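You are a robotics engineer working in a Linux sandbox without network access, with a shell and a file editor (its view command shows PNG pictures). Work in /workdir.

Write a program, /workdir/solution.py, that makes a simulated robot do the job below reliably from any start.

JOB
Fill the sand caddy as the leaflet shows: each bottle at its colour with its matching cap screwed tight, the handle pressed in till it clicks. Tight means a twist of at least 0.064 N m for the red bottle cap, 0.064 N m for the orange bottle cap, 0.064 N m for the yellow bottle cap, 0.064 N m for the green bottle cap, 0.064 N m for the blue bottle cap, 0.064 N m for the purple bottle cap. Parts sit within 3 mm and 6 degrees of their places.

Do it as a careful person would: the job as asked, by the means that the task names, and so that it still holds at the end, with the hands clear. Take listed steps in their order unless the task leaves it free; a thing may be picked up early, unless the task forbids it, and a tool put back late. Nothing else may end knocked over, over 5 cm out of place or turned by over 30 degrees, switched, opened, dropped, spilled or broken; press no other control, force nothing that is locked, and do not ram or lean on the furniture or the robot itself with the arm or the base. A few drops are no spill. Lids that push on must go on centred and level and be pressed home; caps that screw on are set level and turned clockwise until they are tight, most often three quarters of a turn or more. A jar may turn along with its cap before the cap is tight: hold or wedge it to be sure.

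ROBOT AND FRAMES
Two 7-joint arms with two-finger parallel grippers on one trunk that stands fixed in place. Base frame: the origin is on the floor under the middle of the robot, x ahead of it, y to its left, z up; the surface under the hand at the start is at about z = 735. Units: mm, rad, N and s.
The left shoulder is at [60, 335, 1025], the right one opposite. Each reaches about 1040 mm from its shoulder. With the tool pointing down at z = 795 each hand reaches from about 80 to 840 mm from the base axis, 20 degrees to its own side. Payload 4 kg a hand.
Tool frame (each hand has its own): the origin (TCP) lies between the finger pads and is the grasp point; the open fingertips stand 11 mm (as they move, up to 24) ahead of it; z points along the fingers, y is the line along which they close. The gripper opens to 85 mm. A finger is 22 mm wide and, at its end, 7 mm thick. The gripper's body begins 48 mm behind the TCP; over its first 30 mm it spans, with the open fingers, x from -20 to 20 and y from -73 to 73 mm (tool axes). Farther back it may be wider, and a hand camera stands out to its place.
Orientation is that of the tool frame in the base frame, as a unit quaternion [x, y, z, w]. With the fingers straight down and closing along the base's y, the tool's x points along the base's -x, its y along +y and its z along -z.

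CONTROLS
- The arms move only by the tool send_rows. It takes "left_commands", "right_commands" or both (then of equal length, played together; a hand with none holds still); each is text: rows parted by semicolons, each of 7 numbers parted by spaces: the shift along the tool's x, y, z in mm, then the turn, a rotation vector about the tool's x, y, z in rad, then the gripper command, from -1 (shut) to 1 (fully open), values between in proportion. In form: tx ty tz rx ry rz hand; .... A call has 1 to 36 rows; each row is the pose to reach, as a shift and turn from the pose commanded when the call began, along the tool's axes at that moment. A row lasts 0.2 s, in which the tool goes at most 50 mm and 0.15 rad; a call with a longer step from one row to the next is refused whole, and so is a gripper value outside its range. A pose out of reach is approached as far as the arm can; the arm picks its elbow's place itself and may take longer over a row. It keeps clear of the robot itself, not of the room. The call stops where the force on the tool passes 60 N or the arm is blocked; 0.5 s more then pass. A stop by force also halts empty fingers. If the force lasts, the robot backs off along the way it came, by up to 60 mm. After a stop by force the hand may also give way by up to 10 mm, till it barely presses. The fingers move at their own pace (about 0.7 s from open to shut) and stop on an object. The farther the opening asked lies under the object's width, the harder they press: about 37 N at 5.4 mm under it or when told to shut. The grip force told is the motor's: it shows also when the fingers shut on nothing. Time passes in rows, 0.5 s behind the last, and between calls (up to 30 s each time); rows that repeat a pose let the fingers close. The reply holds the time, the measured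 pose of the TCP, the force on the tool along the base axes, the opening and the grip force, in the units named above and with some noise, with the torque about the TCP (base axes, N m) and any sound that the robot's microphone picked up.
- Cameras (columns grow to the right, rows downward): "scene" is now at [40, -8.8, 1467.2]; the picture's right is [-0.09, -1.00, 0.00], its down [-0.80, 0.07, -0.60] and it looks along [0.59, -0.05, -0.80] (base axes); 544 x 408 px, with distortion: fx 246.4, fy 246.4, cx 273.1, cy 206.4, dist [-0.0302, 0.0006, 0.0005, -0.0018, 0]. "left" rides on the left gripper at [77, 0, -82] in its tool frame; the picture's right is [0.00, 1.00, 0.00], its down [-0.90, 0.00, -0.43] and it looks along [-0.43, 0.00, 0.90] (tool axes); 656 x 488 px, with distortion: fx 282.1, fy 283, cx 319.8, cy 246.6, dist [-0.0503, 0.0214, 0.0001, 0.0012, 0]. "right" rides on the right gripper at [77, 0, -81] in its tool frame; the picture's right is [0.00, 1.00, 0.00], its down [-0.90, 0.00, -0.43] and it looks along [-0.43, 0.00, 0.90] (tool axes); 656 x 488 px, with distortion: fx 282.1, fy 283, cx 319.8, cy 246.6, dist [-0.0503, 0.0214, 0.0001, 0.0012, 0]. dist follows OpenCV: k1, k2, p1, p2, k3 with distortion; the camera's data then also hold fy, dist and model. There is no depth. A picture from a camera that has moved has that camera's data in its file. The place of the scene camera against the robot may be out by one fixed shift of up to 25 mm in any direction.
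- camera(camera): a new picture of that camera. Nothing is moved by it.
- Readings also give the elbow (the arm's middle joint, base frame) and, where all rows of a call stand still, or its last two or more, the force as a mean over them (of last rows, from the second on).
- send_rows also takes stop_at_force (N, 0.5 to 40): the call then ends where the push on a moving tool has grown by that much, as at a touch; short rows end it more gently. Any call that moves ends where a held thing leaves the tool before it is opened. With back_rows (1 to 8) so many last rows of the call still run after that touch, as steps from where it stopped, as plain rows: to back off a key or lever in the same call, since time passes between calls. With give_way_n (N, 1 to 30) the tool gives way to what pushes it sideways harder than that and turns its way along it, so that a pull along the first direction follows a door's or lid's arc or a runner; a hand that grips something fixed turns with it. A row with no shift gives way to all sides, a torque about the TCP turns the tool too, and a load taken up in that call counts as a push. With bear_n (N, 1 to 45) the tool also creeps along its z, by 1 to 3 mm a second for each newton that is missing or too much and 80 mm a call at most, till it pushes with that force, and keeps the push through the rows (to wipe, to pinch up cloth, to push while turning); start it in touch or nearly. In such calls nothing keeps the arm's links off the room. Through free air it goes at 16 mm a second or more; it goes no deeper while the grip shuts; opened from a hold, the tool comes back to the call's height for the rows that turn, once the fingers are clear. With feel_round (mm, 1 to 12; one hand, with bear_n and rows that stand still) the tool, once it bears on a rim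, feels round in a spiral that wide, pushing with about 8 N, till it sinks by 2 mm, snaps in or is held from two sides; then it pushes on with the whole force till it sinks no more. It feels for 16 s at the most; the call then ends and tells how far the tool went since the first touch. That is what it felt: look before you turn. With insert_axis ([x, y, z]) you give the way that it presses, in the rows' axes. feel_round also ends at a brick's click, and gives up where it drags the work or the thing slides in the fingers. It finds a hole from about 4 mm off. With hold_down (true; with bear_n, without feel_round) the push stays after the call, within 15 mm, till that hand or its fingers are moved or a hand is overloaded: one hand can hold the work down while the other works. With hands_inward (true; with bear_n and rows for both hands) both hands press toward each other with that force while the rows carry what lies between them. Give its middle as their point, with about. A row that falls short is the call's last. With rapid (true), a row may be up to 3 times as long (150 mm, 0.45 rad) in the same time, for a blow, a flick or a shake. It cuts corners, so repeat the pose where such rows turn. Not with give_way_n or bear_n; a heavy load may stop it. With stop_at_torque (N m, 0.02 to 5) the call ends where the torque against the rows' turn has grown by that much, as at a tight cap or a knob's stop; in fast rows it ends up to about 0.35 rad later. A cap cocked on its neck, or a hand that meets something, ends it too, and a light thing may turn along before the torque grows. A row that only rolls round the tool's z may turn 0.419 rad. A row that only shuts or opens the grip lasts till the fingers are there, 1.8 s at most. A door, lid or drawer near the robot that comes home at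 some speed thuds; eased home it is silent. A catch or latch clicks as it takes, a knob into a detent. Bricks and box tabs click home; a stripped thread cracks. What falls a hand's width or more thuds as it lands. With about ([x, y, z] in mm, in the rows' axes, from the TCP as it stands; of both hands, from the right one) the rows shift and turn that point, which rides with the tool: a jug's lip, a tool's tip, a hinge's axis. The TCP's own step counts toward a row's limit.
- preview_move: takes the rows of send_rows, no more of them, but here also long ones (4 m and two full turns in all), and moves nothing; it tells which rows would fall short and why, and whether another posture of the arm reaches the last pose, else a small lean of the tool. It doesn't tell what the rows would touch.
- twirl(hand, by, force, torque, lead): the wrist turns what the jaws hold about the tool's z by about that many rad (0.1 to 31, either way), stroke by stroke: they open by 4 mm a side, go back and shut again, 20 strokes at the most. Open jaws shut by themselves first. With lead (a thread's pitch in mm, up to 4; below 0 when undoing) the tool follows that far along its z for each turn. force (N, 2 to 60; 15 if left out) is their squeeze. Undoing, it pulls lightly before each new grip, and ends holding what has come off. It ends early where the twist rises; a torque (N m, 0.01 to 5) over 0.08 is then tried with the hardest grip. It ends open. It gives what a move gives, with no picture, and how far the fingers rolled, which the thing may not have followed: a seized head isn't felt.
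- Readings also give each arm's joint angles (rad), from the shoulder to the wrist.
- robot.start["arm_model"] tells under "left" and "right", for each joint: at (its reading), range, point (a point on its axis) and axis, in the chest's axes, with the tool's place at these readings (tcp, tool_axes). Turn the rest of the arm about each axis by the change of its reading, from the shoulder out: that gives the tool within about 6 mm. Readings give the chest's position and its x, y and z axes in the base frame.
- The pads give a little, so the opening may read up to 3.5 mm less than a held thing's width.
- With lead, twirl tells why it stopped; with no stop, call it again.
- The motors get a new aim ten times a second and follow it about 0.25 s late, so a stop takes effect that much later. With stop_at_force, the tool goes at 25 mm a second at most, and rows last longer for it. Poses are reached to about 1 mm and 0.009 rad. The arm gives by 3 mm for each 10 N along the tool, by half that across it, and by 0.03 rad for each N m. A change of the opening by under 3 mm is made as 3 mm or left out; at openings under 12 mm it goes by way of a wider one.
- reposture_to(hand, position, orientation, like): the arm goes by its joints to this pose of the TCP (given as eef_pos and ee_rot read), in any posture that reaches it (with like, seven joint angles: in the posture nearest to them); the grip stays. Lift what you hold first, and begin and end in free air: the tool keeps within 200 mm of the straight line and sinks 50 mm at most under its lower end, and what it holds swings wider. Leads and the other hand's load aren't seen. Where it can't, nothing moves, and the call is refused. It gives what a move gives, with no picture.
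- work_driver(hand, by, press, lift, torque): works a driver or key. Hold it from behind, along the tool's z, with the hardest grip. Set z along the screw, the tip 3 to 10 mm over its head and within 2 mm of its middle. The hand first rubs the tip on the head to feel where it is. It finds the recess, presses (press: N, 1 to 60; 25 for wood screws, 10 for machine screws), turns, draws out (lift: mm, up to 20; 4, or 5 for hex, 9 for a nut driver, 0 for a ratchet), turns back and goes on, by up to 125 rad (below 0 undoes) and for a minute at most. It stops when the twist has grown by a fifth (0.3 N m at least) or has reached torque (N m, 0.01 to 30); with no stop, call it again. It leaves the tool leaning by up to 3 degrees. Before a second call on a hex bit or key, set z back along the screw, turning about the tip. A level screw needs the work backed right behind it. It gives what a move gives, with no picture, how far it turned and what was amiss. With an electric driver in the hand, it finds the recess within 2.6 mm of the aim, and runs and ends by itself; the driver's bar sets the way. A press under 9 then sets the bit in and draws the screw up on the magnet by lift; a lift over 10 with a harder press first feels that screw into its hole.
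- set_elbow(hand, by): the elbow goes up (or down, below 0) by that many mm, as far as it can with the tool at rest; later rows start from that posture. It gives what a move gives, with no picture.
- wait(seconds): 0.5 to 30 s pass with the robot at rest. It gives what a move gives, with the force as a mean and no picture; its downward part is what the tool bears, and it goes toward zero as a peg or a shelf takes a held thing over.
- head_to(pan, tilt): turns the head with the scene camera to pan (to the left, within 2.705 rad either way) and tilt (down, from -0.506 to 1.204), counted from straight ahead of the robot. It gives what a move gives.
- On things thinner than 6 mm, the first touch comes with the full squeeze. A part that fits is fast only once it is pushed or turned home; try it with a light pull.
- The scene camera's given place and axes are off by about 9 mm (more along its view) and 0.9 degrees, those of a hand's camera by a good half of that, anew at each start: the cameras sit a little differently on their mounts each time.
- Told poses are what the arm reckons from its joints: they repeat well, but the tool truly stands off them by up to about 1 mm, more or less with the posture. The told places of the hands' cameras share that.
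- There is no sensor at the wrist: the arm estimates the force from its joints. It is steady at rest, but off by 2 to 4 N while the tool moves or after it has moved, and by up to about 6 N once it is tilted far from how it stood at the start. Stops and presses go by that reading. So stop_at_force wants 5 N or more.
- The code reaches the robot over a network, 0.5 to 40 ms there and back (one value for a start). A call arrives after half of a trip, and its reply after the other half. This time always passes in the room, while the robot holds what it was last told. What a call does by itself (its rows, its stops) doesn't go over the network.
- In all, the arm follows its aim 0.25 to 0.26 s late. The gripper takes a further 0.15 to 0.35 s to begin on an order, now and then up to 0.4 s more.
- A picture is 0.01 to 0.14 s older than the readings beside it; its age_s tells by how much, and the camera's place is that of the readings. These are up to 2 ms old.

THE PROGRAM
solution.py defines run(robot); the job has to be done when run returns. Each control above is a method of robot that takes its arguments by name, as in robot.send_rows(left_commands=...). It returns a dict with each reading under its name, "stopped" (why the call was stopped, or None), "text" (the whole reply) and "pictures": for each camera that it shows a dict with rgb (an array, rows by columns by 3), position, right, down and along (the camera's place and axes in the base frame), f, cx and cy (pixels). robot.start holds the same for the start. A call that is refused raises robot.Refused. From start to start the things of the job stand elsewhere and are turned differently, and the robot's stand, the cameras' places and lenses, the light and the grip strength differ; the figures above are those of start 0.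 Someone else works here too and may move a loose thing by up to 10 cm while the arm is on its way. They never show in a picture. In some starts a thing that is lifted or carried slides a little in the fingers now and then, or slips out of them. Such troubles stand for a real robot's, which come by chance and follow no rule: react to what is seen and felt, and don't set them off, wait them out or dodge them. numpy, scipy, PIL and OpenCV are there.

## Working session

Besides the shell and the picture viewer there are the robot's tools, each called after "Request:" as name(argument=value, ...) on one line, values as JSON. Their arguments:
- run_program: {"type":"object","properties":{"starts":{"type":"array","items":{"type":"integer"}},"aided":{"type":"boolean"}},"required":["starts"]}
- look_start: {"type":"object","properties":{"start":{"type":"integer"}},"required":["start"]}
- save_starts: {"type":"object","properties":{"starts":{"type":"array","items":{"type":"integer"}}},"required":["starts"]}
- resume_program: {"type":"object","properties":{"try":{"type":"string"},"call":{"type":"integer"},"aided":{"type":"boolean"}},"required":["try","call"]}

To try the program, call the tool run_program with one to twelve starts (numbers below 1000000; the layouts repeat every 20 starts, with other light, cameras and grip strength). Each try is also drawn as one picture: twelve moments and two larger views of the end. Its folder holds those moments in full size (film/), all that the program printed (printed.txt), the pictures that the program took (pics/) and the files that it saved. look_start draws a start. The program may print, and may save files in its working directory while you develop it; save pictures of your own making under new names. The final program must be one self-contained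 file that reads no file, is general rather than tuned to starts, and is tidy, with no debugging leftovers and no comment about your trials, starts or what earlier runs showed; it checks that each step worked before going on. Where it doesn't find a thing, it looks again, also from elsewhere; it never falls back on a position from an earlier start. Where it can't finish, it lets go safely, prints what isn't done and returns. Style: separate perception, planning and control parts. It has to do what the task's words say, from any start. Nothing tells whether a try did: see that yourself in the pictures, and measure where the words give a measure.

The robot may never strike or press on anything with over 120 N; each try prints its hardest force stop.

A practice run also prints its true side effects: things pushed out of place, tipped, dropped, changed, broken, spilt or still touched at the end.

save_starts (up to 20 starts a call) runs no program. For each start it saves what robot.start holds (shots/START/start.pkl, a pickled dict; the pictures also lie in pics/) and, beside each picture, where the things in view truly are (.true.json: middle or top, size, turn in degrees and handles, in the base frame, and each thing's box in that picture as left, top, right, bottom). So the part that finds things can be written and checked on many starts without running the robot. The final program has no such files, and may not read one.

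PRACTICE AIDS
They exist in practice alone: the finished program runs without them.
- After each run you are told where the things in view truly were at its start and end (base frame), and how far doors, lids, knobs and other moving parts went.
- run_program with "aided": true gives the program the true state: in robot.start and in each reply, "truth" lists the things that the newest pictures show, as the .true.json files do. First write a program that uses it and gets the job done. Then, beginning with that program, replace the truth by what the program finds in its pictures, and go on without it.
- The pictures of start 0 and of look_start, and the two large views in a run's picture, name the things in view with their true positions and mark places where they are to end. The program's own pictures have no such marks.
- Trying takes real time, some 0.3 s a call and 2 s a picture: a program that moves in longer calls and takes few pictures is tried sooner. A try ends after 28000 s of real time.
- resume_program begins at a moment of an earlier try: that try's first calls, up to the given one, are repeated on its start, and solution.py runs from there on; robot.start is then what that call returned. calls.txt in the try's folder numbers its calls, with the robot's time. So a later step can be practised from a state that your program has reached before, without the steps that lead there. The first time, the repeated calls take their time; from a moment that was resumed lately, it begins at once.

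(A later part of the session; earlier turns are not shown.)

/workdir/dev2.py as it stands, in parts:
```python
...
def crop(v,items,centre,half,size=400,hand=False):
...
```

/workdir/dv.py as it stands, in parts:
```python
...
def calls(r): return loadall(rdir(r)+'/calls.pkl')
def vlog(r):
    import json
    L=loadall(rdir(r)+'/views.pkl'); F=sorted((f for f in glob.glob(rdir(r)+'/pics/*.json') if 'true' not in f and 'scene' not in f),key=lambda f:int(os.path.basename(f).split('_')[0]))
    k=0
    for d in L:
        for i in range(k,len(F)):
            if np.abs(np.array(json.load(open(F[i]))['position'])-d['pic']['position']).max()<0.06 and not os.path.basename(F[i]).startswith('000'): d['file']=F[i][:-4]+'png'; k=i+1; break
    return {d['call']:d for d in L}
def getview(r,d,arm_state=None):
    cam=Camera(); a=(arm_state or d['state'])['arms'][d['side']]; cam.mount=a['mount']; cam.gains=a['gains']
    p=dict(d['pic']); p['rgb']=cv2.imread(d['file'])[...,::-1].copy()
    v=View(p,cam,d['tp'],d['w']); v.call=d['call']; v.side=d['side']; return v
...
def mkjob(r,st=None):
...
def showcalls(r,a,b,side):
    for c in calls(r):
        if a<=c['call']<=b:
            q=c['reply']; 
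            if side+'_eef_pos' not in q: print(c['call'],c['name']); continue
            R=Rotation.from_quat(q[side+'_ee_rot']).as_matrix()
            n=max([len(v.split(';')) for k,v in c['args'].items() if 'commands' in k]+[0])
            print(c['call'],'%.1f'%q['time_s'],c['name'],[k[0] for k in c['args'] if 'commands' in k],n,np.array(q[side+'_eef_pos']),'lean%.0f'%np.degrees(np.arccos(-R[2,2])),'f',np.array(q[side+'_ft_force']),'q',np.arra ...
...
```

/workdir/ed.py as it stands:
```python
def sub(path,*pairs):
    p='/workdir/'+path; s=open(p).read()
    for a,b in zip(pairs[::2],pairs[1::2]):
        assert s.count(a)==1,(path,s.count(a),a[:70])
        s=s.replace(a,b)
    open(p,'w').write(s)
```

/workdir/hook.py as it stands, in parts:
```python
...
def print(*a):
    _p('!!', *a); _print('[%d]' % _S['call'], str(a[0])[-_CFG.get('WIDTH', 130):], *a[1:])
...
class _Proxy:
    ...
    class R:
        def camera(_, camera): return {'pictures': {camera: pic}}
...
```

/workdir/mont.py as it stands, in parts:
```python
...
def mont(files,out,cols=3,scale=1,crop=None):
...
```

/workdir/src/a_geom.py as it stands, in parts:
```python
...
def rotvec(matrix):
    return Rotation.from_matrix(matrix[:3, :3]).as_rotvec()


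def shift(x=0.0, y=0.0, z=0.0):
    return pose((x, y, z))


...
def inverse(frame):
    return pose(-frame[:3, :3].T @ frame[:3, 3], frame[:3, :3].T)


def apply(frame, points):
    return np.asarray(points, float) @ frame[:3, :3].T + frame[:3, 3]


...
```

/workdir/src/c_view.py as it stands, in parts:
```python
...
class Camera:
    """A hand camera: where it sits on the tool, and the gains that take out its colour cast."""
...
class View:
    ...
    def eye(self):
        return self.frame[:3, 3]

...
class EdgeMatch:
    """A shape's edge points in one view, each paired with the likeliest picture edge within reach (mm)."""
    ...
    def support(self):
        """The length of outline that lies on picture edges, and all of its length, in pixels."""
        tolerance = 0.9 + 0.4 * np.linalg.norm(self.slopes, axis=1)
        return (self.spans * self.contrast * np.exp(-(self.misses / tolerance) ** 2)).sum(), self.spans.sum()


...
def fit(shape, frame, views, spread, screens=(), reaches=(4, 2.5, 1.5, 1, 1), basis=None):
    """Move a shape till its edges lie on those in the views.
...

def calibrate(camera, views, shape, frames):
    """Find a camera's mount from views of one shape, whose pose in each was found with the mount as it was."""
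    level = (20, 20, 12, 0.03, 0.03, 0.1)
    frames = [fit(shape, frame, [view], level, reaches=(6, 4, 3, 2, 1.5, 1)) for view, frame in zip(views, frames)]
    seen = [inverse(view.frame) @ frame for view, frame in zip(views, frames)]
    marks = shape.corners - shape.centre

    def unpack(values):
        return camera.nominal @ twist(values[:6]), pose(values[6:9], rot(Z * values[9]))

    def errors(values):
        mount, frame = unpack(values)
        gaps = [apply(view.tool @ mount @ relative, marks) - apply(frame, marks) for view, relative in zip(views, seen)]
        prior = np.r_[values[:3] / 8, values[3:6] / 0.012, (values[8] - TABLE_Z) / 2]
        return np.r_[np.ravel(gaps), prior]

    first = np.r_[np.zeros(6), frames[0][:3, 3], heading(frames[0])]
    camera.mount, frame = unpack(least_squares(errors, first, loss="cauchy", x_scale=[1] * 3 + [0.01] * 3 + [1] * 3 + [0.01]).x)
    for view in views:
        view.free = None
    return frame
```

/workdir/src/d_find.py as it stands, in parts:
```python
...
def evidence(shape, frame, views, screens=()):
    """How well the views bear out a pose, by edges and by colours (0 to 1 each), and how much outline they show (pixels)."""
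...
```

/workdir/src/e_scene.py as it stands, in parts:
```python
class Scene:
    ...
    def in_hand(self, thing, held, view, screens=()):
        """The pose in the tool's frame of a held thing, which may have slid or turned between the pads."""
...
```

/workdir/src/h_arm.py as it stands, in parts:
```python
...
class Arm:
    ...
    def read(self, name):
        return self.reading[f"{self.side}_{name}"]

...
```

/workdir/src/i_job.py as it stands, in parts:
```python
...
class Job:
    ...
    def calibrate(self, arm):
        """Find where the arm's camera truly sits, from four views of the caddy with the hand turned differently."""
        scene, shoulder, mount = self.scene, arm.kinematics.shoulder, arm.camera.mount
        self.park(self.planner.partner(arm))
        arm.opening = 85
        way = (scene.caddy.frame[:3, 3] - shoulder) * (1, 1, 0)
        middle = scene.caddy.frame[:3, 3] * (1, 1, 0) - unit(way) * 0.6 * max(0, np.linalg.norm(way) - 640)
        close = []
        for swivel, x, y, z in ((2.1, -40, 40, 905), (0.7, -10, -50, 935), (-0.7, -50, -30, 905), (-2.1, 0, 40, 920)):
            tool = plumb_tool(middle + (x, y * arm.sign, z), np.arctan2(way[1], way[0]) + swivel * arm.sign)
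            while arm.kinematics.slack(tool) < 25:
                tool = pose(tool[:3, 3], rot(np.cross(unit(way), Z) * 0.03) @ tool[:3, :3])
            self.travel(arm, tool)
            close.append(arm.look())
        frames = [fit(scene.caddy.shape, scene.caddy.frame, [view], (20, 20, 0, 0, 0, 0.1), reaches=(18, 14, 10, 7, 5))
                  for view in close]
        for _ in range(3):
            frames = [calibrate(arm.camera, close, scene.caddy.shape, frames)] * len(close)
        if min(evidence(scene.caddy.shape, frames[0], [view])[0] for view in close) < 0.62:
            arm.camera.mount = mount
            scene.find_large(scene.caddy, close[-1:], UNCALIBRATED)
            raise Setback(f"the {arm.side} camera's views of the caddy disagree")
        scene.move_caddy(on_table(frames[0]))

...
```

View /workdir/v/a.png

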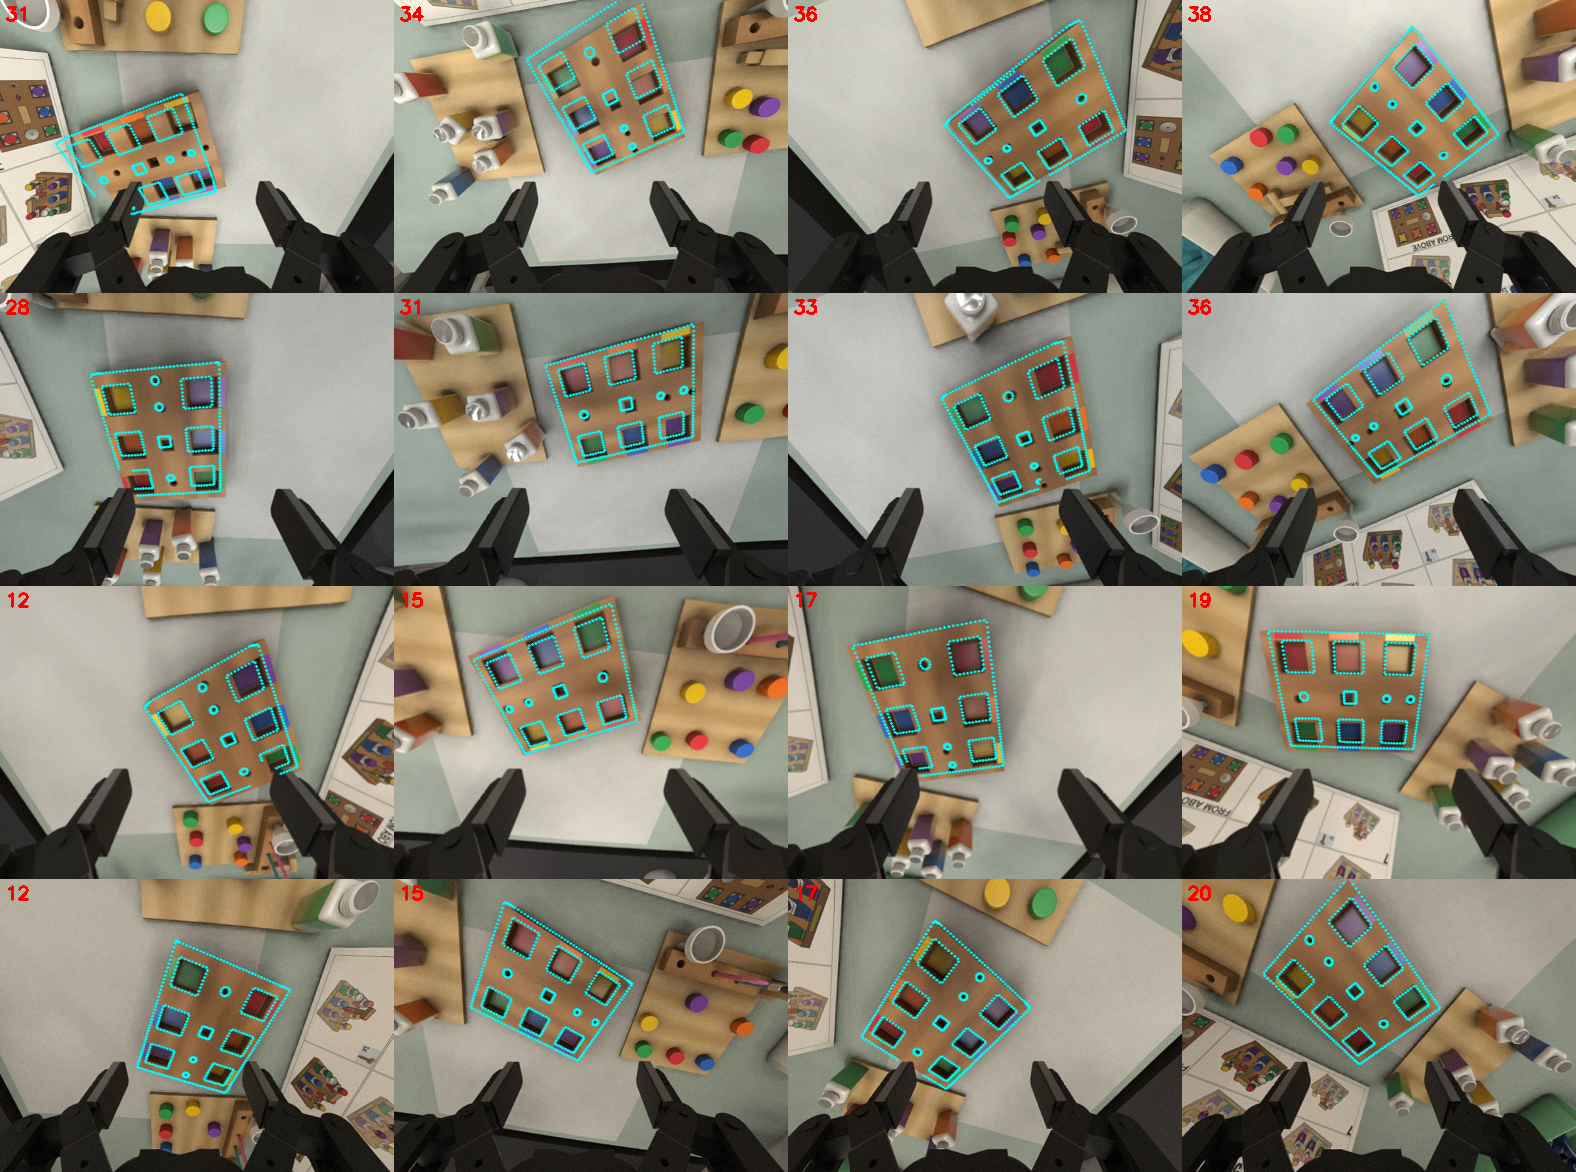

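```bash
cd /workdir; cat > e1.py <<'E'
from ed import sub
sub('src/c_view.py',
'''def calibrate(camera, views, shape, frames):
    """Find a camera's mount from views of one shape, whose pose in each was found with the mount as it was."""
    level = (20, 20, 12, 0.03, 0.03, 0.1)
    frames = [fit(shape, frame, [view], level, reaches=(6, 4, 3, 2, 1.5, 1)) for view, frame in zip(views, frames)]
''','''def acquire(shape, frame, view):
    """A shape's pose as one view shows it, where that may be far off the given pose, and how well its edges fit (0 to 1)."""
    offsets = itertools.product(range(-27, 28, 9), range(-27, 28, 9), (-13, 0, 13))
    best = (0.0, frame)
    for offset in sorted(offsets, key=np.linalg.norm)[:90]:
        found = fit(shape, shift(*offset) @ frame, [view], (8, 8, 8, 0.015, 0.015, 0.04), reaches=(6, 4.5, 3, 2, 1.3, 1))
        on_edges, length = EdgeMatch(view, shape, found, 1.2).support()
        best = max(best, (on_edges / (length + 20), found), key=lambda entry: entry[0])
        if best[0] > 0.78:
            break
    return best[::-1]


def calibrate(camera, views, shape, frames):
    """Find a camera's mount from views of one shape, whose pose in each was found with the mount as it was."""
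    level = (20, 20, 12, 0.03, 0.03, 0.1)
    frames = [fit(shape, frame, [view], level, reaches=(3, 2, 1.5, 1, 1)) for view, frame in zip(views, frames)]
''')
sub('src/i_job.py',
'''        frames = [fit(scene.caddy.shape, scene.caddy.frame, [view], (20, 20, 0, 0, 0, 0.1), reaches=(18, 14, 10, 7, 5))
                  for view in close]
''','''        frames = [acquire(scene.caddy.shape, scene.caddy.frame, view)[0] for view in close]
''')
E
python e1.py; cat > q1.py <<'E'
exec(open('dv.py').read())
for r in sorted(os.path.basename(x) for x in glob.glob('runs/01[46]_*')):
    L=vlog(r); ks=[k for k,d in L.items() if d['stack'][-1]=='calibrate' and 'file' in d]
    for i in range(0,min(len(ks),16),4):
        q=ks[i:i+4]
        j=mkjob(r,L[q[-1]]['state']); s=j.scene; T=L[q[-1]]['truth']['sand caddy']
        V=[getview(r,L[k]) for k in q]
        for v in V: v.camera=V[0].camera
        t=time.time()
        A=[acquire(s.caddy.shape,s.caddy.frame,v) for v in V]; fr=[a[0] for a in A]
        for _ in range(3): fr=[calibrate(V[0].camera,V,s.caddy.shape,fr)]*4
        M=inverse(V[0].camera.nominal)@V[0].camera.mount
        print(r[-2:],V[0].side[0],np.array([a[1] for a in A]),np.array([evidence(s.caddy.shape,fr[0],[v])[0] for v in V]),M[:3,3].round(1),np.degrees(rotvec(M)).round(1),(fr[0][:3,3]-T['centre']+(0,0,14)).round(1),'%.0fs'%(time.time()-t))
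E
OMP_NUM_THREADS=1 python q1.py
```

```text
40 l [0.91 0.9  0.92 0.93] [0.88 0.89 0.89 0.85] [  2.5  -4.3 -12.5] [-0.1  0.2 -0.4] [ 0.5  0.5 -0.1] 2s
40 r [0.91 0.89 0.94 0.9 ] [0.9  0.88 0.93 0.89] [1.6 4.2 5.9] [ 0.  -0.2  0.2] [ 0.  -0.5  0.1] 1s
41 l [0.9  0.87 0.88 0.9 ] [0.87 0.84 0.85 0.85] [-0.3  0.2 -1.8] [-0.1  0.8  0.4] [ 0.7 -1.8 -3. ] 1s
41 r [0.86 0.89 0.86 0.91] [0.86 0.86 0.84 0.91] [ 5.7 -1.   2.1] [-0.8 -0.2  0.4] [-0.2  0.2  0. ] 1s
42 l [0.84 0.89 0.83 0.87] [0.84 0.87 0.82 0.86] [ 1.6 -1.5 -2.9] [-0.9 -0.1  0.2] [ 0.4 -0.7 -0.1] 1s
42 r [0.8  0.92 0.88 0.91] [0.84 0.88 0.88 0.91] [-2.9 -1.5  1.4] [-0.   0.5 -0.1] [ 0.5 -0.8  0. ] 0s
43 l [0.87 0.91 0.86 0.92] [0.89 0.89 0.85 0.92] [-3.2  2.2  9.7] [ 0.1 -0.1  0.1] [ 0.6  0.2 -0. ] 1s
43 r [0.87 0.94 0.89 0.92] [0.87 0.92 0.89 0.91] [-0.  -0.4  1.1] [-0.4  0.1 -0.5] [-0.1 -0.4  0. ] 0s
45 l [0.92 0.92 0.89 0.92] [0.92 0.92 0.9  0.92] [-5.9  1.9 -3. ] [ 0.5  0.2 -0.1] [-0.8 -0.2 -0.2] 0s
45 r [0.83 0.88 0.86 0.89] [0.84 0.87 0.86 0.87] [  2.4   3.5 -10.4] [-0.4 -0.7  0.2] [-1.3  0.3 -0.3] 1s
49 l [0.92 0.9  0.86 0.9 ] [0.91 0.89 0.85 0.89] [ 1.4 -0.9  1.9] [-0.2  0.2 -0.1] [0.1 0.5 0.1] 0s
49 r [0.8  0.86 0.92 0.87] [0.8  0.85 0.92 0.86] [ 5.2  3.6 -2.5] [-0.2  0.5 -0.6] [-0.3  1.5 -0.2] 1s
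54 l [0.9  0.88 0.88 0.92] [0.89 0.88 0.87 0.92] [ 0.9  0.6 -7.5] [-0.4  0.3 -0.3] [-0.4  0.7 -0.4] 1s
54 r [0.86 0.89 0.85 0.89] [0.86 0.87 0.84 0.89] [-0.3 -6.4  3.6] [0.1 0.8 0.2] [0.4 0.2 0.3] 1s
57 l [0.89 0.91 0.86 0.88] [0.77 0.89 0.84 0.87] [ 1.7  0.3 -2.6] [-0.1  0.2 -0.4] [-0.7  0.4 -0.1] 0s
57 r [0.85 0.89 0.9  0.94] [0.85 0.88 0.87 0.93] [-1.2  3.2 -0.1] [-0.1 -0.1  0. ] [-1.6  0.6 -0.1] 1s
59 l [0.93 0.92 0.87 0.92] [0.92 0.91 0.87 0.92] [-3.8 -2.4  0.8] [ 0.  -0.2  0.2] [-0.1  0.2  0.2] 1s
59 r [0.88 0.89 0.91 0.94] [0.88 0.87 0.89 0.86] [ 1.6  0.2 -6.5] [-0.1 -0.1 -0.2] [-0.4  0.2 -0.2] 0s
64 l [0.9  0.9  0.92 0.91] [0.9  0.89 0.88 0.9 ] [ 1.1 -3.2  2.6] [ 0.   0.3 -0.2] [0.7 0.6 0.2] 1s
64 r [0.86 0.89 0.9  0.9 ] [0.87 0.88 0.88 0.89] [-5.7 -3.9 -8.1] [-0.6  0.1 -0.4] [ 0.1  0.3 -0.1] 1s
66 l [0.93 0.89 0.9  0.88] [0.92 0.88 0.89 0.88] [ 0.1 -1.1  6.8] [-0.1 -0.  -0.1] [ 0.6 -0.1  0.3] 1s
66 r [0.79 0.89 0.93 0.86] [0.83 0.88 0.93 0.86] [-5.  -2.4 -8.9] [-0.  -0.3  0.3] [ 0.4 -0.5 -0.4] 1s
66 r [0.8  0.88 0.94 0.88] [0.84 0.87 0.91 0.86] [-4.7 -2.3 -9.1] [ 0.  -0.4  0.3] [ 0.4 -0.4 -0.2] 1s
66 r [0.81 0.88 0.93 0.88] [0.85 0.86 0.88 0.87] [-4.7 -2.5 -9. ] [ 0.  -0.4  0.4] [ 0.5 -0.4 -0.2] 1s
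67 l [0.9  0.89 0.88 0.89] [0.85 0.88 0.8  0.58] [ 4.9 -0.3 -7.1] [0.8 0.1 0.3] [-0.2 -0.5 -0.1] 2s
67 l [0.89 0.89 0.85 0.89] [0.89 0.86 0.84 0.88] [ 5.5 -0.6 -7.2] [0.8 0.1 0.3] [ 0.2 -0.4 -0.3] 2s
67 r [0.87 0.89 0.89 0.9 ] [0.86 0.87 0.88 0.87] [ 1.   1.9 -6.7] [-0.3  0.3 -0.4] [ 0.2  0.2 -0.3] 0s
67 l [0.91 0.9  0.86 0.9 ] [0.9  0.86 0.84 0.88] [ 5.9 -0.5 -6.9] [0.8 0.  0.4] [ 0.1 -0.4 -0.2] 1s
68 l [0.87 0.86 0.86 0.87] [0.87 0.85 0.84 0.86] [-0.4  6.1 -0.5] [ 0.3 -0.5  0. ] [-0.2 -0.2 -0.1] 1s
68 r [0.89 0.86 0.88 0.86] [0.86 0.85 0.88 0.85] [ 0.4  2.7 -7.1] [-0.3  0.5 -0.7] [-0.6  0.4 -0.2] 0s
68 r [0.9  0.87 0.92 0.87] [0.88 0.86 0.91 0.85] [ 0.6  2.6 -7.1] [-0.4  0.4 -0.7] [ 0.  -0.5 -0.3] 0s
68 l [0.9  0.86 0.9  0.88] [0.89 0.85 0.88 0.88] [-0.2  6.  -0.6] [ 0.2 -0.5  0.1] [ 0.3 -0.9 -0.1] 0s
70 l [0.92 0.92 0.85 0.92] [0.9  0.91 0.85 0.88] [ 1.6 -4.3 -4.6] [-0.7 -0.1  0.5] [-0.5  0.5 -0.1] 0s
70 r [0.85 0.91 0.89 0.91] [0.84 0.89 0.88 0.88] [-6.5 -5.8 13.4] [-0.  -0.2 -0. ] [-0.5 -0.3  0.3] 2s
70 r [0.84 0.91 0.89 0.9 ] [0.83 0.89 0.87 0.88] [-7.  -5.9 13.4] [-0.  -0.1 -0.1] [-0.5 -0.3  0.3] 2s
70 r [0.84 0.9  0.89 0.88] [0.84 0.89 0.88 0.88] [-6.5 -5.9 13.3] [-0.  -0.1 -0. ] [-0.4 -0.4  0.3] 2s
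71 l [0.94 0.89 0.93 0.92] [0.93 0.88 0.91 0.92] [-3.6 -1.3 -2.5] [-0.4 -0.2 -0.1] [-0.3 -1.3 -0.6] 0s
71 r [0.86 0.88 0.89 0.91] [0.85 0.86 0.87 0.9 ] [1.3 2.6 8.9] [-0.6 -0.1 -0.2] [ 0.  -0.6  0.2] 2s
71 r [0.85 0.89 0.92 0.92] [0.85 0.89 0.91 0.92] [1.5 2.2 8.9] [-0.7 -0.1 -0.2] [0.4 0.3 0.2] 0s
71 l [0.91 0.88 0.82 0.89] [0.88 0.86 0.83 0.88] [-3.6 -1.4 -2.8] [-0.4 -0.2 -0.2] [ 0.1 -0.1 -0.1] 0s
72 l [0.79 0.86 0.85 0.85] [0.81 0.86 0.84 0.85] [-5.6  2.4 14.8] [-0.   0.1  0.1] [-0.4  0.6  0.2] 2s
72 l [0.8  0.87 0.84 0.83] [0.8  0.87 0.82 0.82] [-5.5  2.6 14.8] [ 0.   0.1 -0. ] [-0.3  0.6  0.1] 2s
72 l [0.79 0.88 0.85 0.85] [0.81 0.88 0.83 0.84] [-5.5  2.6 14.8] [-0.   0.   0.1] [-0.2  0.7  0.1] 2s
73 l [0.91 0.88 0.89 0.9 ] [0.9  0.85 0.89 0.9 ] [-0.2 -0.5  3.9] [-0.4 -0.2 -0.6] [-0.3 -0.6  0.2] 0s
73 r [0.89 0.86 0.91 0.88] [0.86 0.84 0.9  0.86] [ 3.1  0.6 -1.6] [ 0.1 -0.4  0.1] [-0.3 -1.3 -0. ] 0s
75 l [0.9  0.9  0.89 0.87] [0.89 0.87 0.79 0.72] [-5.9  0.6 -1.7] [-0.5 -0.2 -0.5] [-0.2  0.7  0. ] 1s
75 r [0.88 0.87 0.91 0.88] [0.88 0.87 0.9  0.87] [-7.2 -3.6 -1.1] [-0.8 -0.1 -0.3] [-1.1  1.3  0. ] 1s
75 l [0.92 0.9  0.9  0.89] [0.91 0.88 0.89 0.87] [-5.4  0.4 -1.5] [-0.5 -0.4 -0.2] [-0.2  0.3 -0.1] 0s
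75 r [0.85 0.87 0.92 0.9 ] [0.81 0.86 0.9  0.89] [-7.4 -3.5 -0.8] [-0.8 -0.  -0.4] [-1.1  1.  -0. ] 0s
76 l [0.86 0.92 0.84 0.86] [0.85 0.92 0.84 0.86] [-2.2  0.7  3.7] [ 0.4 -0.1 -0.2] [ 0.9 -0.6  0.1] 0s
76 r [0.85 0.94 0.86 0.89] [0.84 0.94 0.85 0.89] [ 0.9 -1.7  2.8] [-0.1 -0.  -0.2] [0.1 0.2 0.2] 0s
76 r [0.86 0.94 0.89 0.91] [0.86 0.93 0.88 0.91] [ 1.  -1.7  2.8] [-0.1 -0.  -0.3] [0.  0.1 0.2] 0s
76 l [0.86 0.91 0.87 0.88] [0.83 0.9  0.86 0.88] [-2.5  0.8  3.4] [ 0.4  0.  -0.3] [ 0.6 -1.   0.2] 0s
78 l [0.92 0.92 0.9  0.91] [0.92 0.9  0.81 0.9 ] [-2.6 -0.9 -3.1] [ 0.1 -0.6  0.2] [ 0.8  0.5 -0. ] 1s
78 r [0.92 0.9  0.92 0.86] [0.91 0.86 0.88 0.8 ] [0.2 0.3 4.5] [0.4 0.1 0.1] [1.1 0.4 0.2] 0s
78 r [0.91 0.91 0.9  0.87] [0.9  0.88 0.86 0.87] [-0.5  0.5  4.5] [ 0.4  0.3 -0.3] [ 0.9 -0.2  0.2] 0s
78 l [0.94 0.91 0.93 0.92] [0.93 0.87 0.93 0.91] [-2.8 -1.3 -2.9] [-0.  -0.6  0. ] [ 0.1 -0.1 -0. ] 0s
```

```bash
cd /workdir; cat > q1.py <<'E'
exec(open('dv.py').read())
for r in ('016_start67','016_start75','016_start64'):
    L=vlog(r); out=collections.defaultdict(list)
    for k,d in L.items():
        p=d['pic']; R=np.array([p[q] for q in('right','down','along')]).T@Camera().nominal[:3,:3].T
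        out[d['side']].append((k,*(R.T@(np.array(p['position'])-d['tp'])),p.get('age_s',0)))
    for s,a in out.items():
        a=np.array(a); m=np.median(a[:,1:4],0); e=np.linalg.norm(a[:,1:4]-m,axis=1)
        print(r,s,m,'dev',np.percentile(e,[50,90,100]),a[np.argsort(-e)[:3],0])
showcalls('016_start67',16,20,'left'); showcalls('016_start75',14,20,'left')
print(list(calls('016_start67')[19]['reply'].keys()))
E
OMP_NUM_THREADS=1 python q1.py
```

```text
016_start67 left [ 77.81   0.35 -81.91] dev [0.76 2.07 2.45] [ 24. 147.  96.]
016_start67 right [ 77.24  -0.12 -80.36] dev [0.47 0.73 1.15] [100.  63. 106.]
016_start75 left [ 77.9   -0.72 -81.96] dev [1.13 2.73 2.9 ] [284.  59.  56.]
016_start75 right [ 77.35  -0.1  -80.09] dev [0.43 0.95 1.48] [ 25. 460. 463.]
016_start64 left [ 78.08  -0.63 -81.87] dev [0.53 2.5  3.17] [286.  59. 356.]
016_start64 right [ 77.3   -0.32 -80.11] dev [0.49 1.14 1.27] [161.  25.  39.]
16 47.6 send_rows ['l'] 13 [534.6  46.8 906. ] lean0 f [-0.3 -1.1  0.9] q [ 0.21  0.78 -0.64  1.3   0.46  1.2   0.29] w 85.3 
17 camera
18 50.0 reposture_to [] 0 [534.9  46.8 905.5] lean0 f [ 0.7  0.1 -0.2] q [ 0.53  0.69 -0.01  1.32  0.    1.13  0.62] w 85.3 
19 53.0 send_rows ['l'] 12 [585.4 117.1 920.1] lean0 f [ 0.8 -0.6 -1.6] q [ 0.2   0.74 -0.36  1.23  0.27  1.22  1.99] w 85.3 
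20 camera
14 41.8 send_rows ['l'] 13 [ 551.7 -112.9  935.6] lean0 f [ 1.6 -0.7 -0.4] q [ 0.66  0.99 -0.24  0.64  0.2   1.53 -0.83] w 85.2 
15 camera
16 45.0 send_rows ['l'] 13 [512.1 -91.2 904.9] lean0 f [ 2.7  0.  -2.4] q [ 0.53  0.91 -0.54  1.    0.43  1.33  0.38] w 85.2 
17 camera
18 47.9 send_rows ['l'] 12 [561.  -21.9 919.2] lean0 f [-0.2 -0.7 -1.6] q [ 0.3   0.95 -0.81  0.99  0.64  1.41  1.81] w 85.2 
19 camera
20 51.3 reposture_to [] 0 [560.8 -21.7 919.6] lean0 f [-0.3 -0.6 -1. ] q [ 0.59  0.83 -0.03  1.    0.02  1.31  2.15] w 85.2 
['stopped', 'text', 'taken', 'truth']
```

```bash
cd /workdir; cat > q1.py <<'E'
exec(open('dv.py').read())
for r in ('016_start67','016_start75','016_start64'):
    L=vlog(r); C={c['call']:c for c in calls(r)}; out=collections.defaultdict(list)
    for k,d in L.items():
        p=d['pic']; R=np.array([p[q] for q in('right','down','along')]).T@Camera().nominal[:3,:3].T
        q=C[k-1]['reply']
        if d['side']+'_ee_rot' not in q: continue
        R2=Rotation.from_quat(q[d['side']+'_ee_rot']).as_matrix()
        out[d['side']].append((k,R,np.array(p['position'])-d['tp'],rotvec(R2.T@R)))
    for s,a in out.items():
        A=np.vstack([np.c_[R,np.eye(3)] for _,R,_,_ in a]); y=np.concatenate([x for _,_,x,_ in a])
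        sol=np.linalg.lstsq(A,y,rcond=1e-3)[0]; e=np.linalg.norm((A@sol-y).reshape(-1,3),axis=1)
        rv=np.degrees([x[3] for x in a])
        print(r,s,sol,'dev',np.percentile(e,[50,90,100]),'rot',rv.mean(0),rv.std(0))
E
OMP_NUM_THREADS=1 python q1.py
```

```text
016_start67 left [ 76.95  -0.01 -81.49   0.95  -0.73   0.43] dev [0.23 0.5  0.66] rot [-0.01  0.03  0.02] [0.04 0.06 0.05]
016_start67 right [ 76.96  -0.03 -80.91   0.23   0.4   -0.57] dev [0.3  0.45 0.62] rot [0.01 0.03 0.04] [0.06 0.05 0.05]
016_start75 left [ 76.95   0.13 -81.41   1.52  -0.29   0.59] dev [0.27 0.39 0.56] rot [ 0.05  0.06 -0.09] [0.09 0.07 0.05]
016_start75 right [ 76.96   0.16 -81.24   0.27   0.55  -1.18] dev [0.28 0.41 0.53] rot [-0.01  0.09 -0.1 ] [0.08 0.08 0.05]
016_start64 left [ 76.98   0.12 -81.24   1.41   0.32   0.69] dev [0.25 0.45 0.61] rot [ 0.07  0.06 -0.06] [0.1  0.08 0.05]
016_start64 right [ 76.97   0.09 -81.59   0.02   0.67  -1.49] dev [0.27 0.47 0.71] rot [ 0.04  0.11 -0.05] [0.09 0.09 0.05]
```

```bash
cd /workdir; python - <<'E'
exec(open('dv.py').read())
for r,ks in (('016_start67',(12,15,17,20,28,30,32,35)),('016_start75',(12,15,17,19)),('016_start78',(11,13,15,17,19))):
    L=vlog(r); print(r,[(k,L[k]['pic'].get('age_s')) for k in ks if k in L])
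E
grep -n 'purple bottle' runs/016_start64/log.txt | sed -n 2,16p | cut -c1-190; grep -A42 'install spoon' runs/016_start64/log.txt | head -44 | cut -c1-190
```

```text
016_start67 [(12, 0.099), (15, 0.103), (17, 0.109), (20, 0.093), (35, 0.107)]
016_start75 [(12, 0.073), (15, 0.064), (17, 0.075), (19, 0.077)]
016_start78 [(11, 0.097), (13, 0.073), (15, 0.089), (17, 0.08)]
55:[  84  193.3]    track -> purple bottle True [584.4 152.  781.7] t0.0 h75 err[ 1.4  1.  -0.3] t0 h-14
73:[ 101  216.6]    track -> purple bottle True [584.6 151.1 781.7] t0.0 h75 err[ 1.6  0.1 -0.3] t0 h-14
163:[ 186  505.8]    track -> purple bottle True [583.5 150.9 781.8] t0.0 h79 err[ 0.5 -0.1 -0.2] t0 h-14
190:[ 218  546.3] install purple bottle
191:[ 218  546.3]  pick purple bottle
193:[ 220  548.1]   track -> purple bottle True [583.9 150.7 781.8] t0.0 h76 err[ 0.9 -0.3 -0.2] t0 h-14
194:[ 220  548.1]   close_on left purple bottle <hold [ 0.  0. 62.] lean0 w34> [583.9 150.7 806. ]
198:[ 228  558.0]    in_hand -> purple bottle rating 0.75 moved [-4.5  0.1 -1.9] turned [ -0.  -14.4  -0. ]
199:[ 228  558.0] !! Trying to put in the purple bottle: the purple bottle has turned in the hand.
200:[ 228  558.0] install purple bottle
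202:[ 230  559.4]    in_hand -> purple bottle rating 0.73 moved [-0.   0.  -0.1] turned [ 0.  -0.2 -0. ]
203:[ 230  559.4]   line_up -> purple bottle home [476.4 -51.7 802.5] caddy [553.6 -16.8 749. ] t0.0 h-117 err[ 1.6  0.2 -0. ] t0 h-117
204:[ 232  560.7]    in_hand -> purple bottle rating 0.76 moved [ 0. -0. -0.] turned [-0.   0.1 -0. ]
205:[ 232  560.7]   line_up -> purple bottle home [476.8 -52.  802.4] caddy [554.  -17.1 749. ] t0.0 h-117 err[ 2.  -0.1 -0. ] t0 h-117
235:[ 277  609.3] !! Trying to put in the purple bottle: the purple bottle did not go in.
[ 530 1116.0] install spoon
[ 530 1116.0]  pick spoon
[ 530 1116.0]   picking -> (<right [ 670.3 -250.3  831.4] lean0 o24 c0.1> <hold [ 0.  0. 84.] lean0 w6>)
[ 533 1119.6]   track -> spoon True [ 670.4 -250.8  797.9] t0.2 h90 err[0.4 0.2 0.9] t0 h-90
[ 533 1119.6]    track -> funnel True [ 670.5 -195.9  779.4] t0.0 h-0 err[0.5 0.1 0.4] t0 h-90
[ 533 1119.6]    track -> handle True [ 670.7 -342.   813.6] t0.0 h90
[ 533 1119.6]   close_on right spoon <hold [ 0.  0. 84.] lean0 w6> [ 670.5 -250.8  831.4]
[ 535 1123.2]    feel -> short 0.7 f [-1.6 -0.8 -0.3]
[ 536 1124.3]    grip -> width 6.5 force 29.5
[ 537 1125.6]  set_in right <right [528.9 -64.1 826. ] lean0 o24 c0.1>
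[ 540 1128.6]    in_hand -> spoon rating 0.50 moved [-0.6 -0.1 -0. ] turned [-0.1 -0.3 -0. ]
[ 540 1128.6]   line_up -> spoon home [529.7 -63.9 826. ] caddy [552.6 -17.7 749. ] t0.0 h-117 err[ 0.6  0.3 -0. ] t0 h-117
[ 542 1130.1]    in_hand -> spoon rating 0.42 moved [-0.2 -0.3 -0. ] turned [-0.1  0.  -0. ]
[ 542 1130.1]   line_up -> spoon home [530.  -64.  825.9] caddy [552.6 -17.8 749. ] t0.0 h-117 err[ 0.6  0.2 -0. ] t0 h-117
[ 544 1134.6]   feel -> short 3.3 f [-2.4 -1.2  3.9]
[ 547 1137.9]  inspect -> spoon -0.00 [529.8 -64.2 792.5] t0.6 h-112 err[-0.2 -0.2  1.5] t0 h-102
[ 547 1137.9]  set_straight spoon
[ 548 1137.9]   inspect -> spoon -0.00 [529.7 -64.2 792.5] t0.6 h-113 err[-0.3 -0.2  1.5] t0 h-102
[ 548 1137.9] install funnel
[ 548 1137.9]  pick funnel
[ 548 1137.9]   picking -> (<right [ 670.3 -195.6  817.9] lean0 o58 c0.0> <hold [ 0.  0. 70.] lean0 w40>)
[ 550 1140.8]   track -> funnel True [ 670.2 -195.5  779.2] t0.0 h-0 err[0.2 0.5 0.2] t0 h-90
[ 550 1140.8]   close_on right funnel <hold [ 0.  0. 70.] lean0 w40> [ 670.2 -195.5  817.2]
[ 552 1144.1]    feel -> short 0.4 f [-1.8 -0.3 -2.1]
[ 553 1145.9]    grip -> width 38.5 force 31.0
[ 554 1147.3]  set_in right <right [582.1  41.2 812. ] lean0 o58 c0.0>
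[ 557 1150.4]    in_hand -> funnel rating 0.56 moved [-2.3  0.7 -2.2] turned [-0.3  0.9  0. ]
[ 557 1150.4]   line_up -> funnel home [585.3  42.9 809.8] caddy [552.9 -16.9 749. ] t0.0 h-117 err[ 0.9  1.1 -0. ] t0 h-117
[ 559 1151.9]    in_hand -> funnel rating 0.64 moved [-0.3 -0.2  0.2] turned [ 0.  -0.2  0. ]
[ 559 1151.9]   line_up -> funnel home [585.4  41.9 810. ] caddy [552.8 -17.7 749. ] t0.0 h-117 err[ 0.8  0.3 -0. ] t0 h-117
[ 561 1156.7]   feel -> short 1.2 f [-5.6 -1.3 -0.1]
[ 564 1159.7]  inspect -> funnel -0.17 [582.6  41.5 773.8] t0.6 h-0 err[-0.4 -0.5  0.8] t0 h-102
[ 564 1159.7]  set_straight funnel
[ 564 1159.7] install handle
[ 564 1159.7]  pick handle
[ 564 1159.7]   picking -> (<right [ 670.7 -342.5  876.6] lean0 o38 c0.1> <hold [  0.   0. 125.] lean0 w20>)
[ 566 1163.6]   track -> handle True [ 671.1 -342.2  813.4] t0.0 h86
[ 566 1163.6]   close_on right handle <hold [  0.   0. 125.] lean0 w20> [ 671.1 -342.2  876.8]
[ 568 1167.1]    feel -> short 0.6 f [-2.8 -2.1 -1.6]
[ 569 1168.5]    grip -> width 20.0 force 30.4
[ 570 1169.8]  set_in right <right [552.6 -17.7 869.4] lean0 o38 c0.0>
[ 573 1176.2]    in_hand -> handle rating 0.61 moved [0.1 0.2 0.3] turned [-0.  -0.4 -0. ]
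[ 573 1176.2]   line_up -> handle home [552.4 -17.8 869.7] caddy [552.8 -17.5 749. ] t0.0 h-116 err[-0.2  0.5 -0. ] t0 h-117
```

```bash
cd /workdir; sed -n 190,250p runs/016_start64/log.txt | cut -c1-150 | grep -v '~' | sed -n '3,9p;16,24p;30,46p'; cat > q1.py <<'E'
exec(open('dv.py').read())
r='016_start64'; L=vlog(r); ims=[]
for k in (220,228,230,232):
    d=L[k]; v=getview(r,d); nk=[q for q in L if q>k][0]; j=mkjob(r,L[nk]['state']); p=j.by['purple bottle']; a=j.arms[0]
    F=v.tool@inverse(a.hold.tool) if k>220 else p.frame
    ims.append(crop(v,[(p.shape,F)],apply(F,(0,0,40)),60,390))
for k in (533,540,547,548):
    d=L[k]; v=getview(r,d); nk=[q for q in L if q>k][0]; j=mkjob(r,L[nk]['state']); p=j.by['spoon']; a=j.arms[1]
    F=v.tool@inverse(a.hold.tool) if k==540 else p.frame
    ims.append(crop(v,[(p.shape,F)],apply(F,(0,0,80)),25,390))
mont(ims,'v/a.png',4)
last={}
for c in calls(r):
    for t in c['reply'].get('truth') or []:
        if t['name'] in('pink sand spoon','purple sand bottle'):
            s=(t['yaw'],t['tilt'])
            if last.get(t['name'])!=s and (c['call']<285 or 'spoon' in t['name']): print(c['call'],t['name'],c['stack'][-2:],t['centre'],s)
            last[t['name']]=s
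E
OMP_NUM_THREADS=1 python q1.py
```

```text
[ 218  546.3]   picking -> (<left [584.5 151.  806. ] lean0 o52 c0.0> <hold [ 0.  0. 62.] lean0 w34>)
[ 220  548.1]   track -> purple bottle True [583.9 150.7 781.8] t0.0 h76 err[ 0.9 -0.3 -0.2] t0 h-14
[ 220  548.1]   close_on left purple bottle <hold [ 0.  0. 62.] lean0 w34> [583.9 150.7 806. ]
[ 222  551.6]    feel -> short 0.8 f [ 0.3  1.6 -0.5]
[ 223  553.2]    grip -> width 34.1 force 30.7
[ 224  554.6]  set_in left <left [477.3 -52.1 804. ] lean0 o52 c0.0>
[ 228  558.0]    in_hand -> purple bottle rating 0.75 moved [-4.5  0.1 -1.9] turned [ -0.  -14.4  -0. ]
[ 232  560.7]   line_up -> purple bottle home [476.8 -52.  802.4] caddy [554.  -17.1 749. ] t0.0 h-117 err[ 2.  -0.1 -0. ] t0 h-117
[ 234  563.3]   feel -> short 24.6 f [-2.5 -0.3  0.7]
[ 237  566.5]   feel -> short 25.0 f [-0.8  0.   0.6]
[ 240  569.2]   feel -> short 29.4 f [-1.6  0.   0.7]
[ 243  572.4]   feel -> short 24.4 f [-2.1  1.1  0.8]
[ 246  575.6]   feel -> short 24.1 f [-1.5 -0.2  1.5]
[ 249  578.6]   feel -> short 24.8 f [-1.1  1.2  1.1]
[ 252  581.8]   feel -> short 25.0 f [-0.6  0.3 -0.1]
[ 255  584.5]   feel -> short 29.3 f [-0.2  0.5 -0.1]
[ 271  599.9]   lay_down left
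[ 275  606.4]    feel -> short 15.0 f [-0.4 -0.2  1.1]
[ 277  609.3] !! Trying to put in the purple bottle: the purple bottle did not go in.
[ 277  609.3] install purple bottle
[ 277  609.3]  pick purple bottle
[ 288  630.4]   survey -> [420.5  39.5 739. ] hints () cpu4.4
[ 288  630.4]   picking -> (<left [432.4  28.1 797. ] lean0 o52 c0.0> <hold [ 0.  0. 62.] lean0 w34>)
[ 290  637.1]   track -> purple bottle True [432.4  27.9 772.8] t0.0 h45 err[ 1.4 -0.1 -0.2] t0 h-45
[ 290  637.1]   close_on left purple bottle <hold [ 0.  0. 62.] lean0 w34> [432.4  27.9 797. ]
[ 292  640.4]    feel -> short 0.6 f [-2.   0.9  0.2]
[ 293  642.2]    grip -> width 34.1 force 30.5
[ 294  643.5]  set_in left <left [477.9 -52.7 804. ] lean0 o52 c0.0>
[ 298  646.7]    in_hand -> purple bottle rating 0.75 moved [-5.2  0.  -1.6] turned [  0.  -14.9  -0. ]
[ 298  646.7] !! Trying to put in the purple bottle: the purple bottle has turned in the hand.
[ 298  646.7] install purple bottle
[ 298  646.7]  set_in left <left [477.3 -52.3 802.9] lean15 o52 c0.3>
[ 300  648.1]    in_hand -> purple bottle rating 0.74 moved [-0.  0. -0.] turned [-0.  -0.1 -0. ]Traceback (most recent call last):
  File "/workdir/q1.py", line 5, in <module>
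    F=v.tool@inverse(a.hold.tool) if k>220 else p.frame
                     ^^^^^^^^^^^
AttributeError: 'NoneType' object has no attribute 'tool'
```

View /workdir/v/a.png

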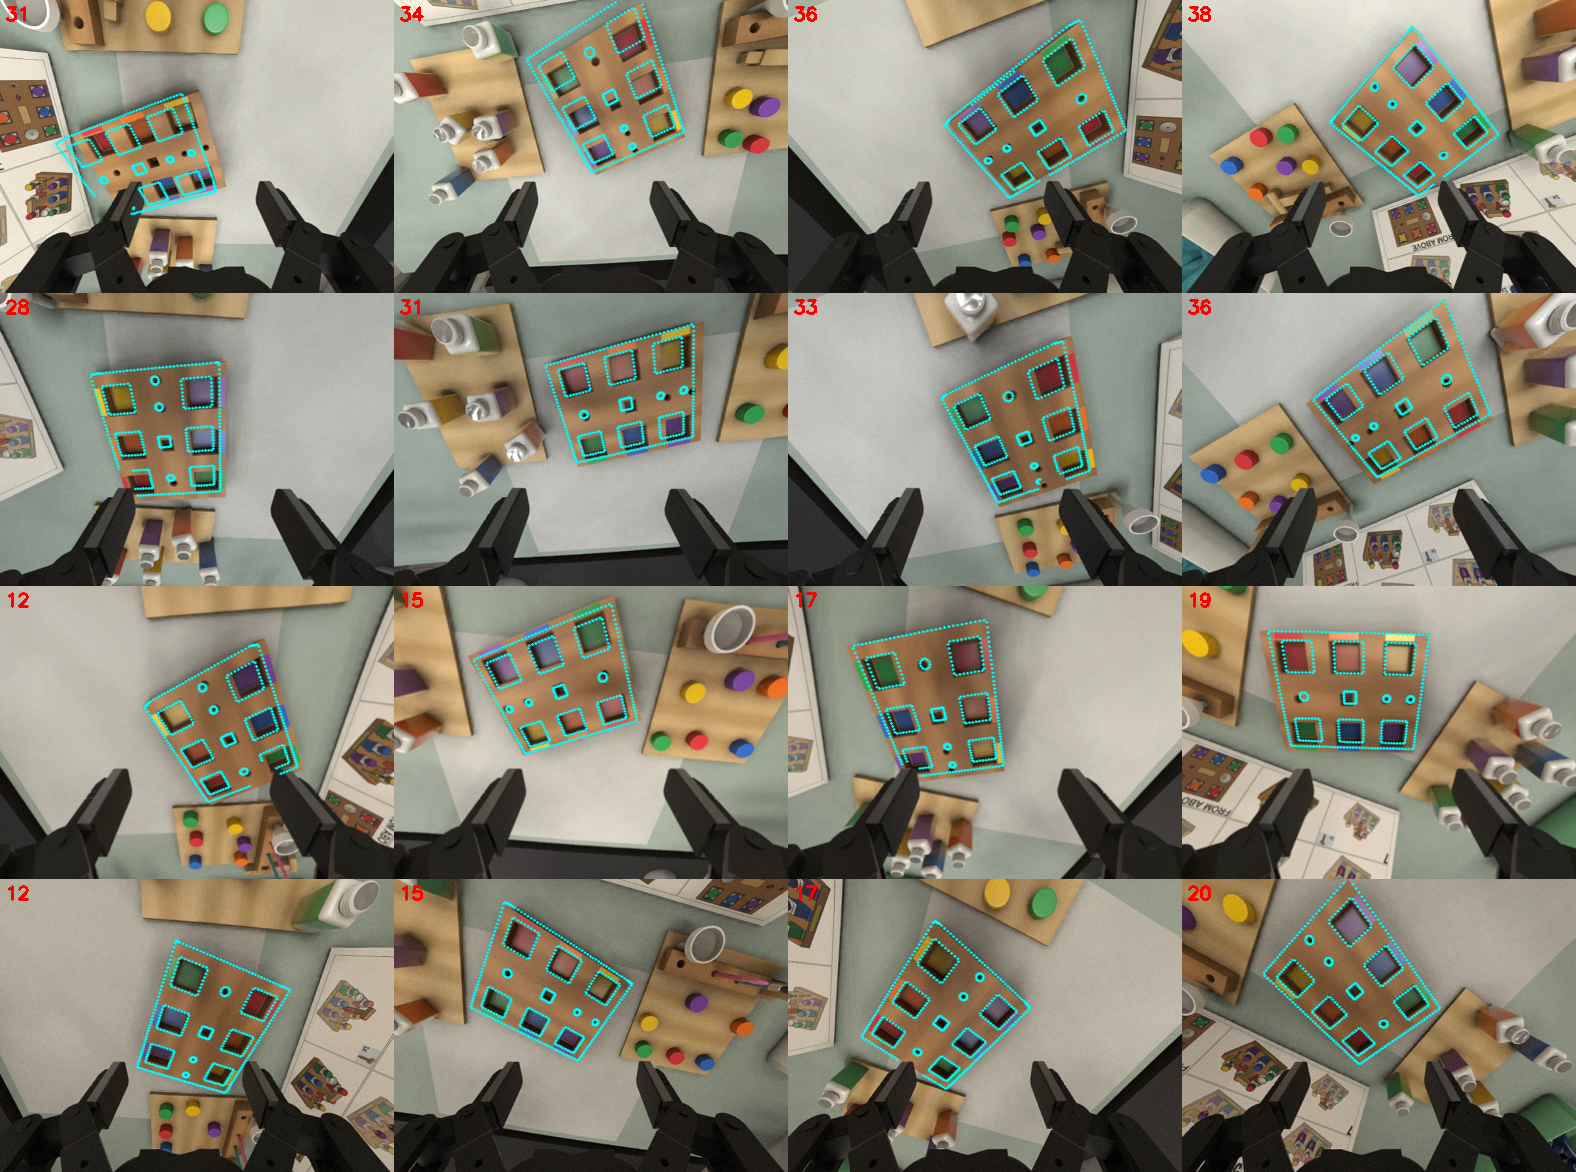

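```bash
cd /workdir; cat > q1.py <<'E'
exec(open('dv.py').read())
r='016_start64'; L=vlog(r); ims=[]
for k in (228,230):
    d=L[k]; v=getview(r,d); j=mkjob(r,d['state']); p=j.by['purple bottle']; a=j.arms[0]
    F=v.tool@inverse(a.hold.tool); G=v.tool@j.scene.in_hand(p,inverse(a.hold.tool),v)[0]
    ims.append(crop(v,[(p.shape,F)],apply(F,(0,0,40)),50,390)); ims.append(crop(v,[(p.shape,G)] if k==228 else [],apply(F,(0,0,40)),50,390))
for k in (533,540,547,548):
    d=L[k]; v=getview(r,d); nk=[q for q in L if q>k][0]; j=mkjob(r,L[nk]['state']); p=j.by['spoon']; a=j.arms[1]
    F=v.tool@inverse(a.hold.tool) if k==540 else p.frame
    ims.append(crop(v,[(p.shape,F)],apply(F,(0,0,80)),25,390))
mont(ims,'v/a.png',4)
last={}
for c in calls(r):
    for t in c['reply'].get('truth') or []:
        if t['name'] in('pink sand spoon','purple sand bottle'):
            s=(t['yaw'],t['tilt'])
            if last.get(t['name'])!=s and (c['call']<235 or 'spoon' in t['name']): print(c['call'],t['name'],c['stack'][-2:],t['centre'],s)
            last[t['name']]=s
E
OMP_NUM_THREADS=1 python q1.py || rm v/a.png
```

```text
1 purple sand bottle ['take_stock'] [583.0, 151.0, 782.0] (-14.0, 0)
1 pink sand spoon ['take_stock'] [670.0, -251.0, 797.0] (-90.0, 0)
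226 purple sand bottle ['install', 'set_in'] [477.0, -52.0, 886.0] (-27.0, 0)
229 purple sand bottle ['install', 'set_in'] [481.0, -54.0, 874.0] (-27.0, 15)
539 pink sand spoon ['install', 'set_in'] [529.0, -63.0, 911.0] (-102.0, 0)
543 pink sand spoon ['install', 'set_in'] [531.0, -64.0, 818.0] (-102.0, 1)
544 pink sand spoon ['set_in', 'feel'] [530.0, -64.0, 791.0] (-102.0, 0)
561 pink sand spoon ['set_in', 'feel'] [530.0, -64.0, 791.0] (-103.0, 0)
```

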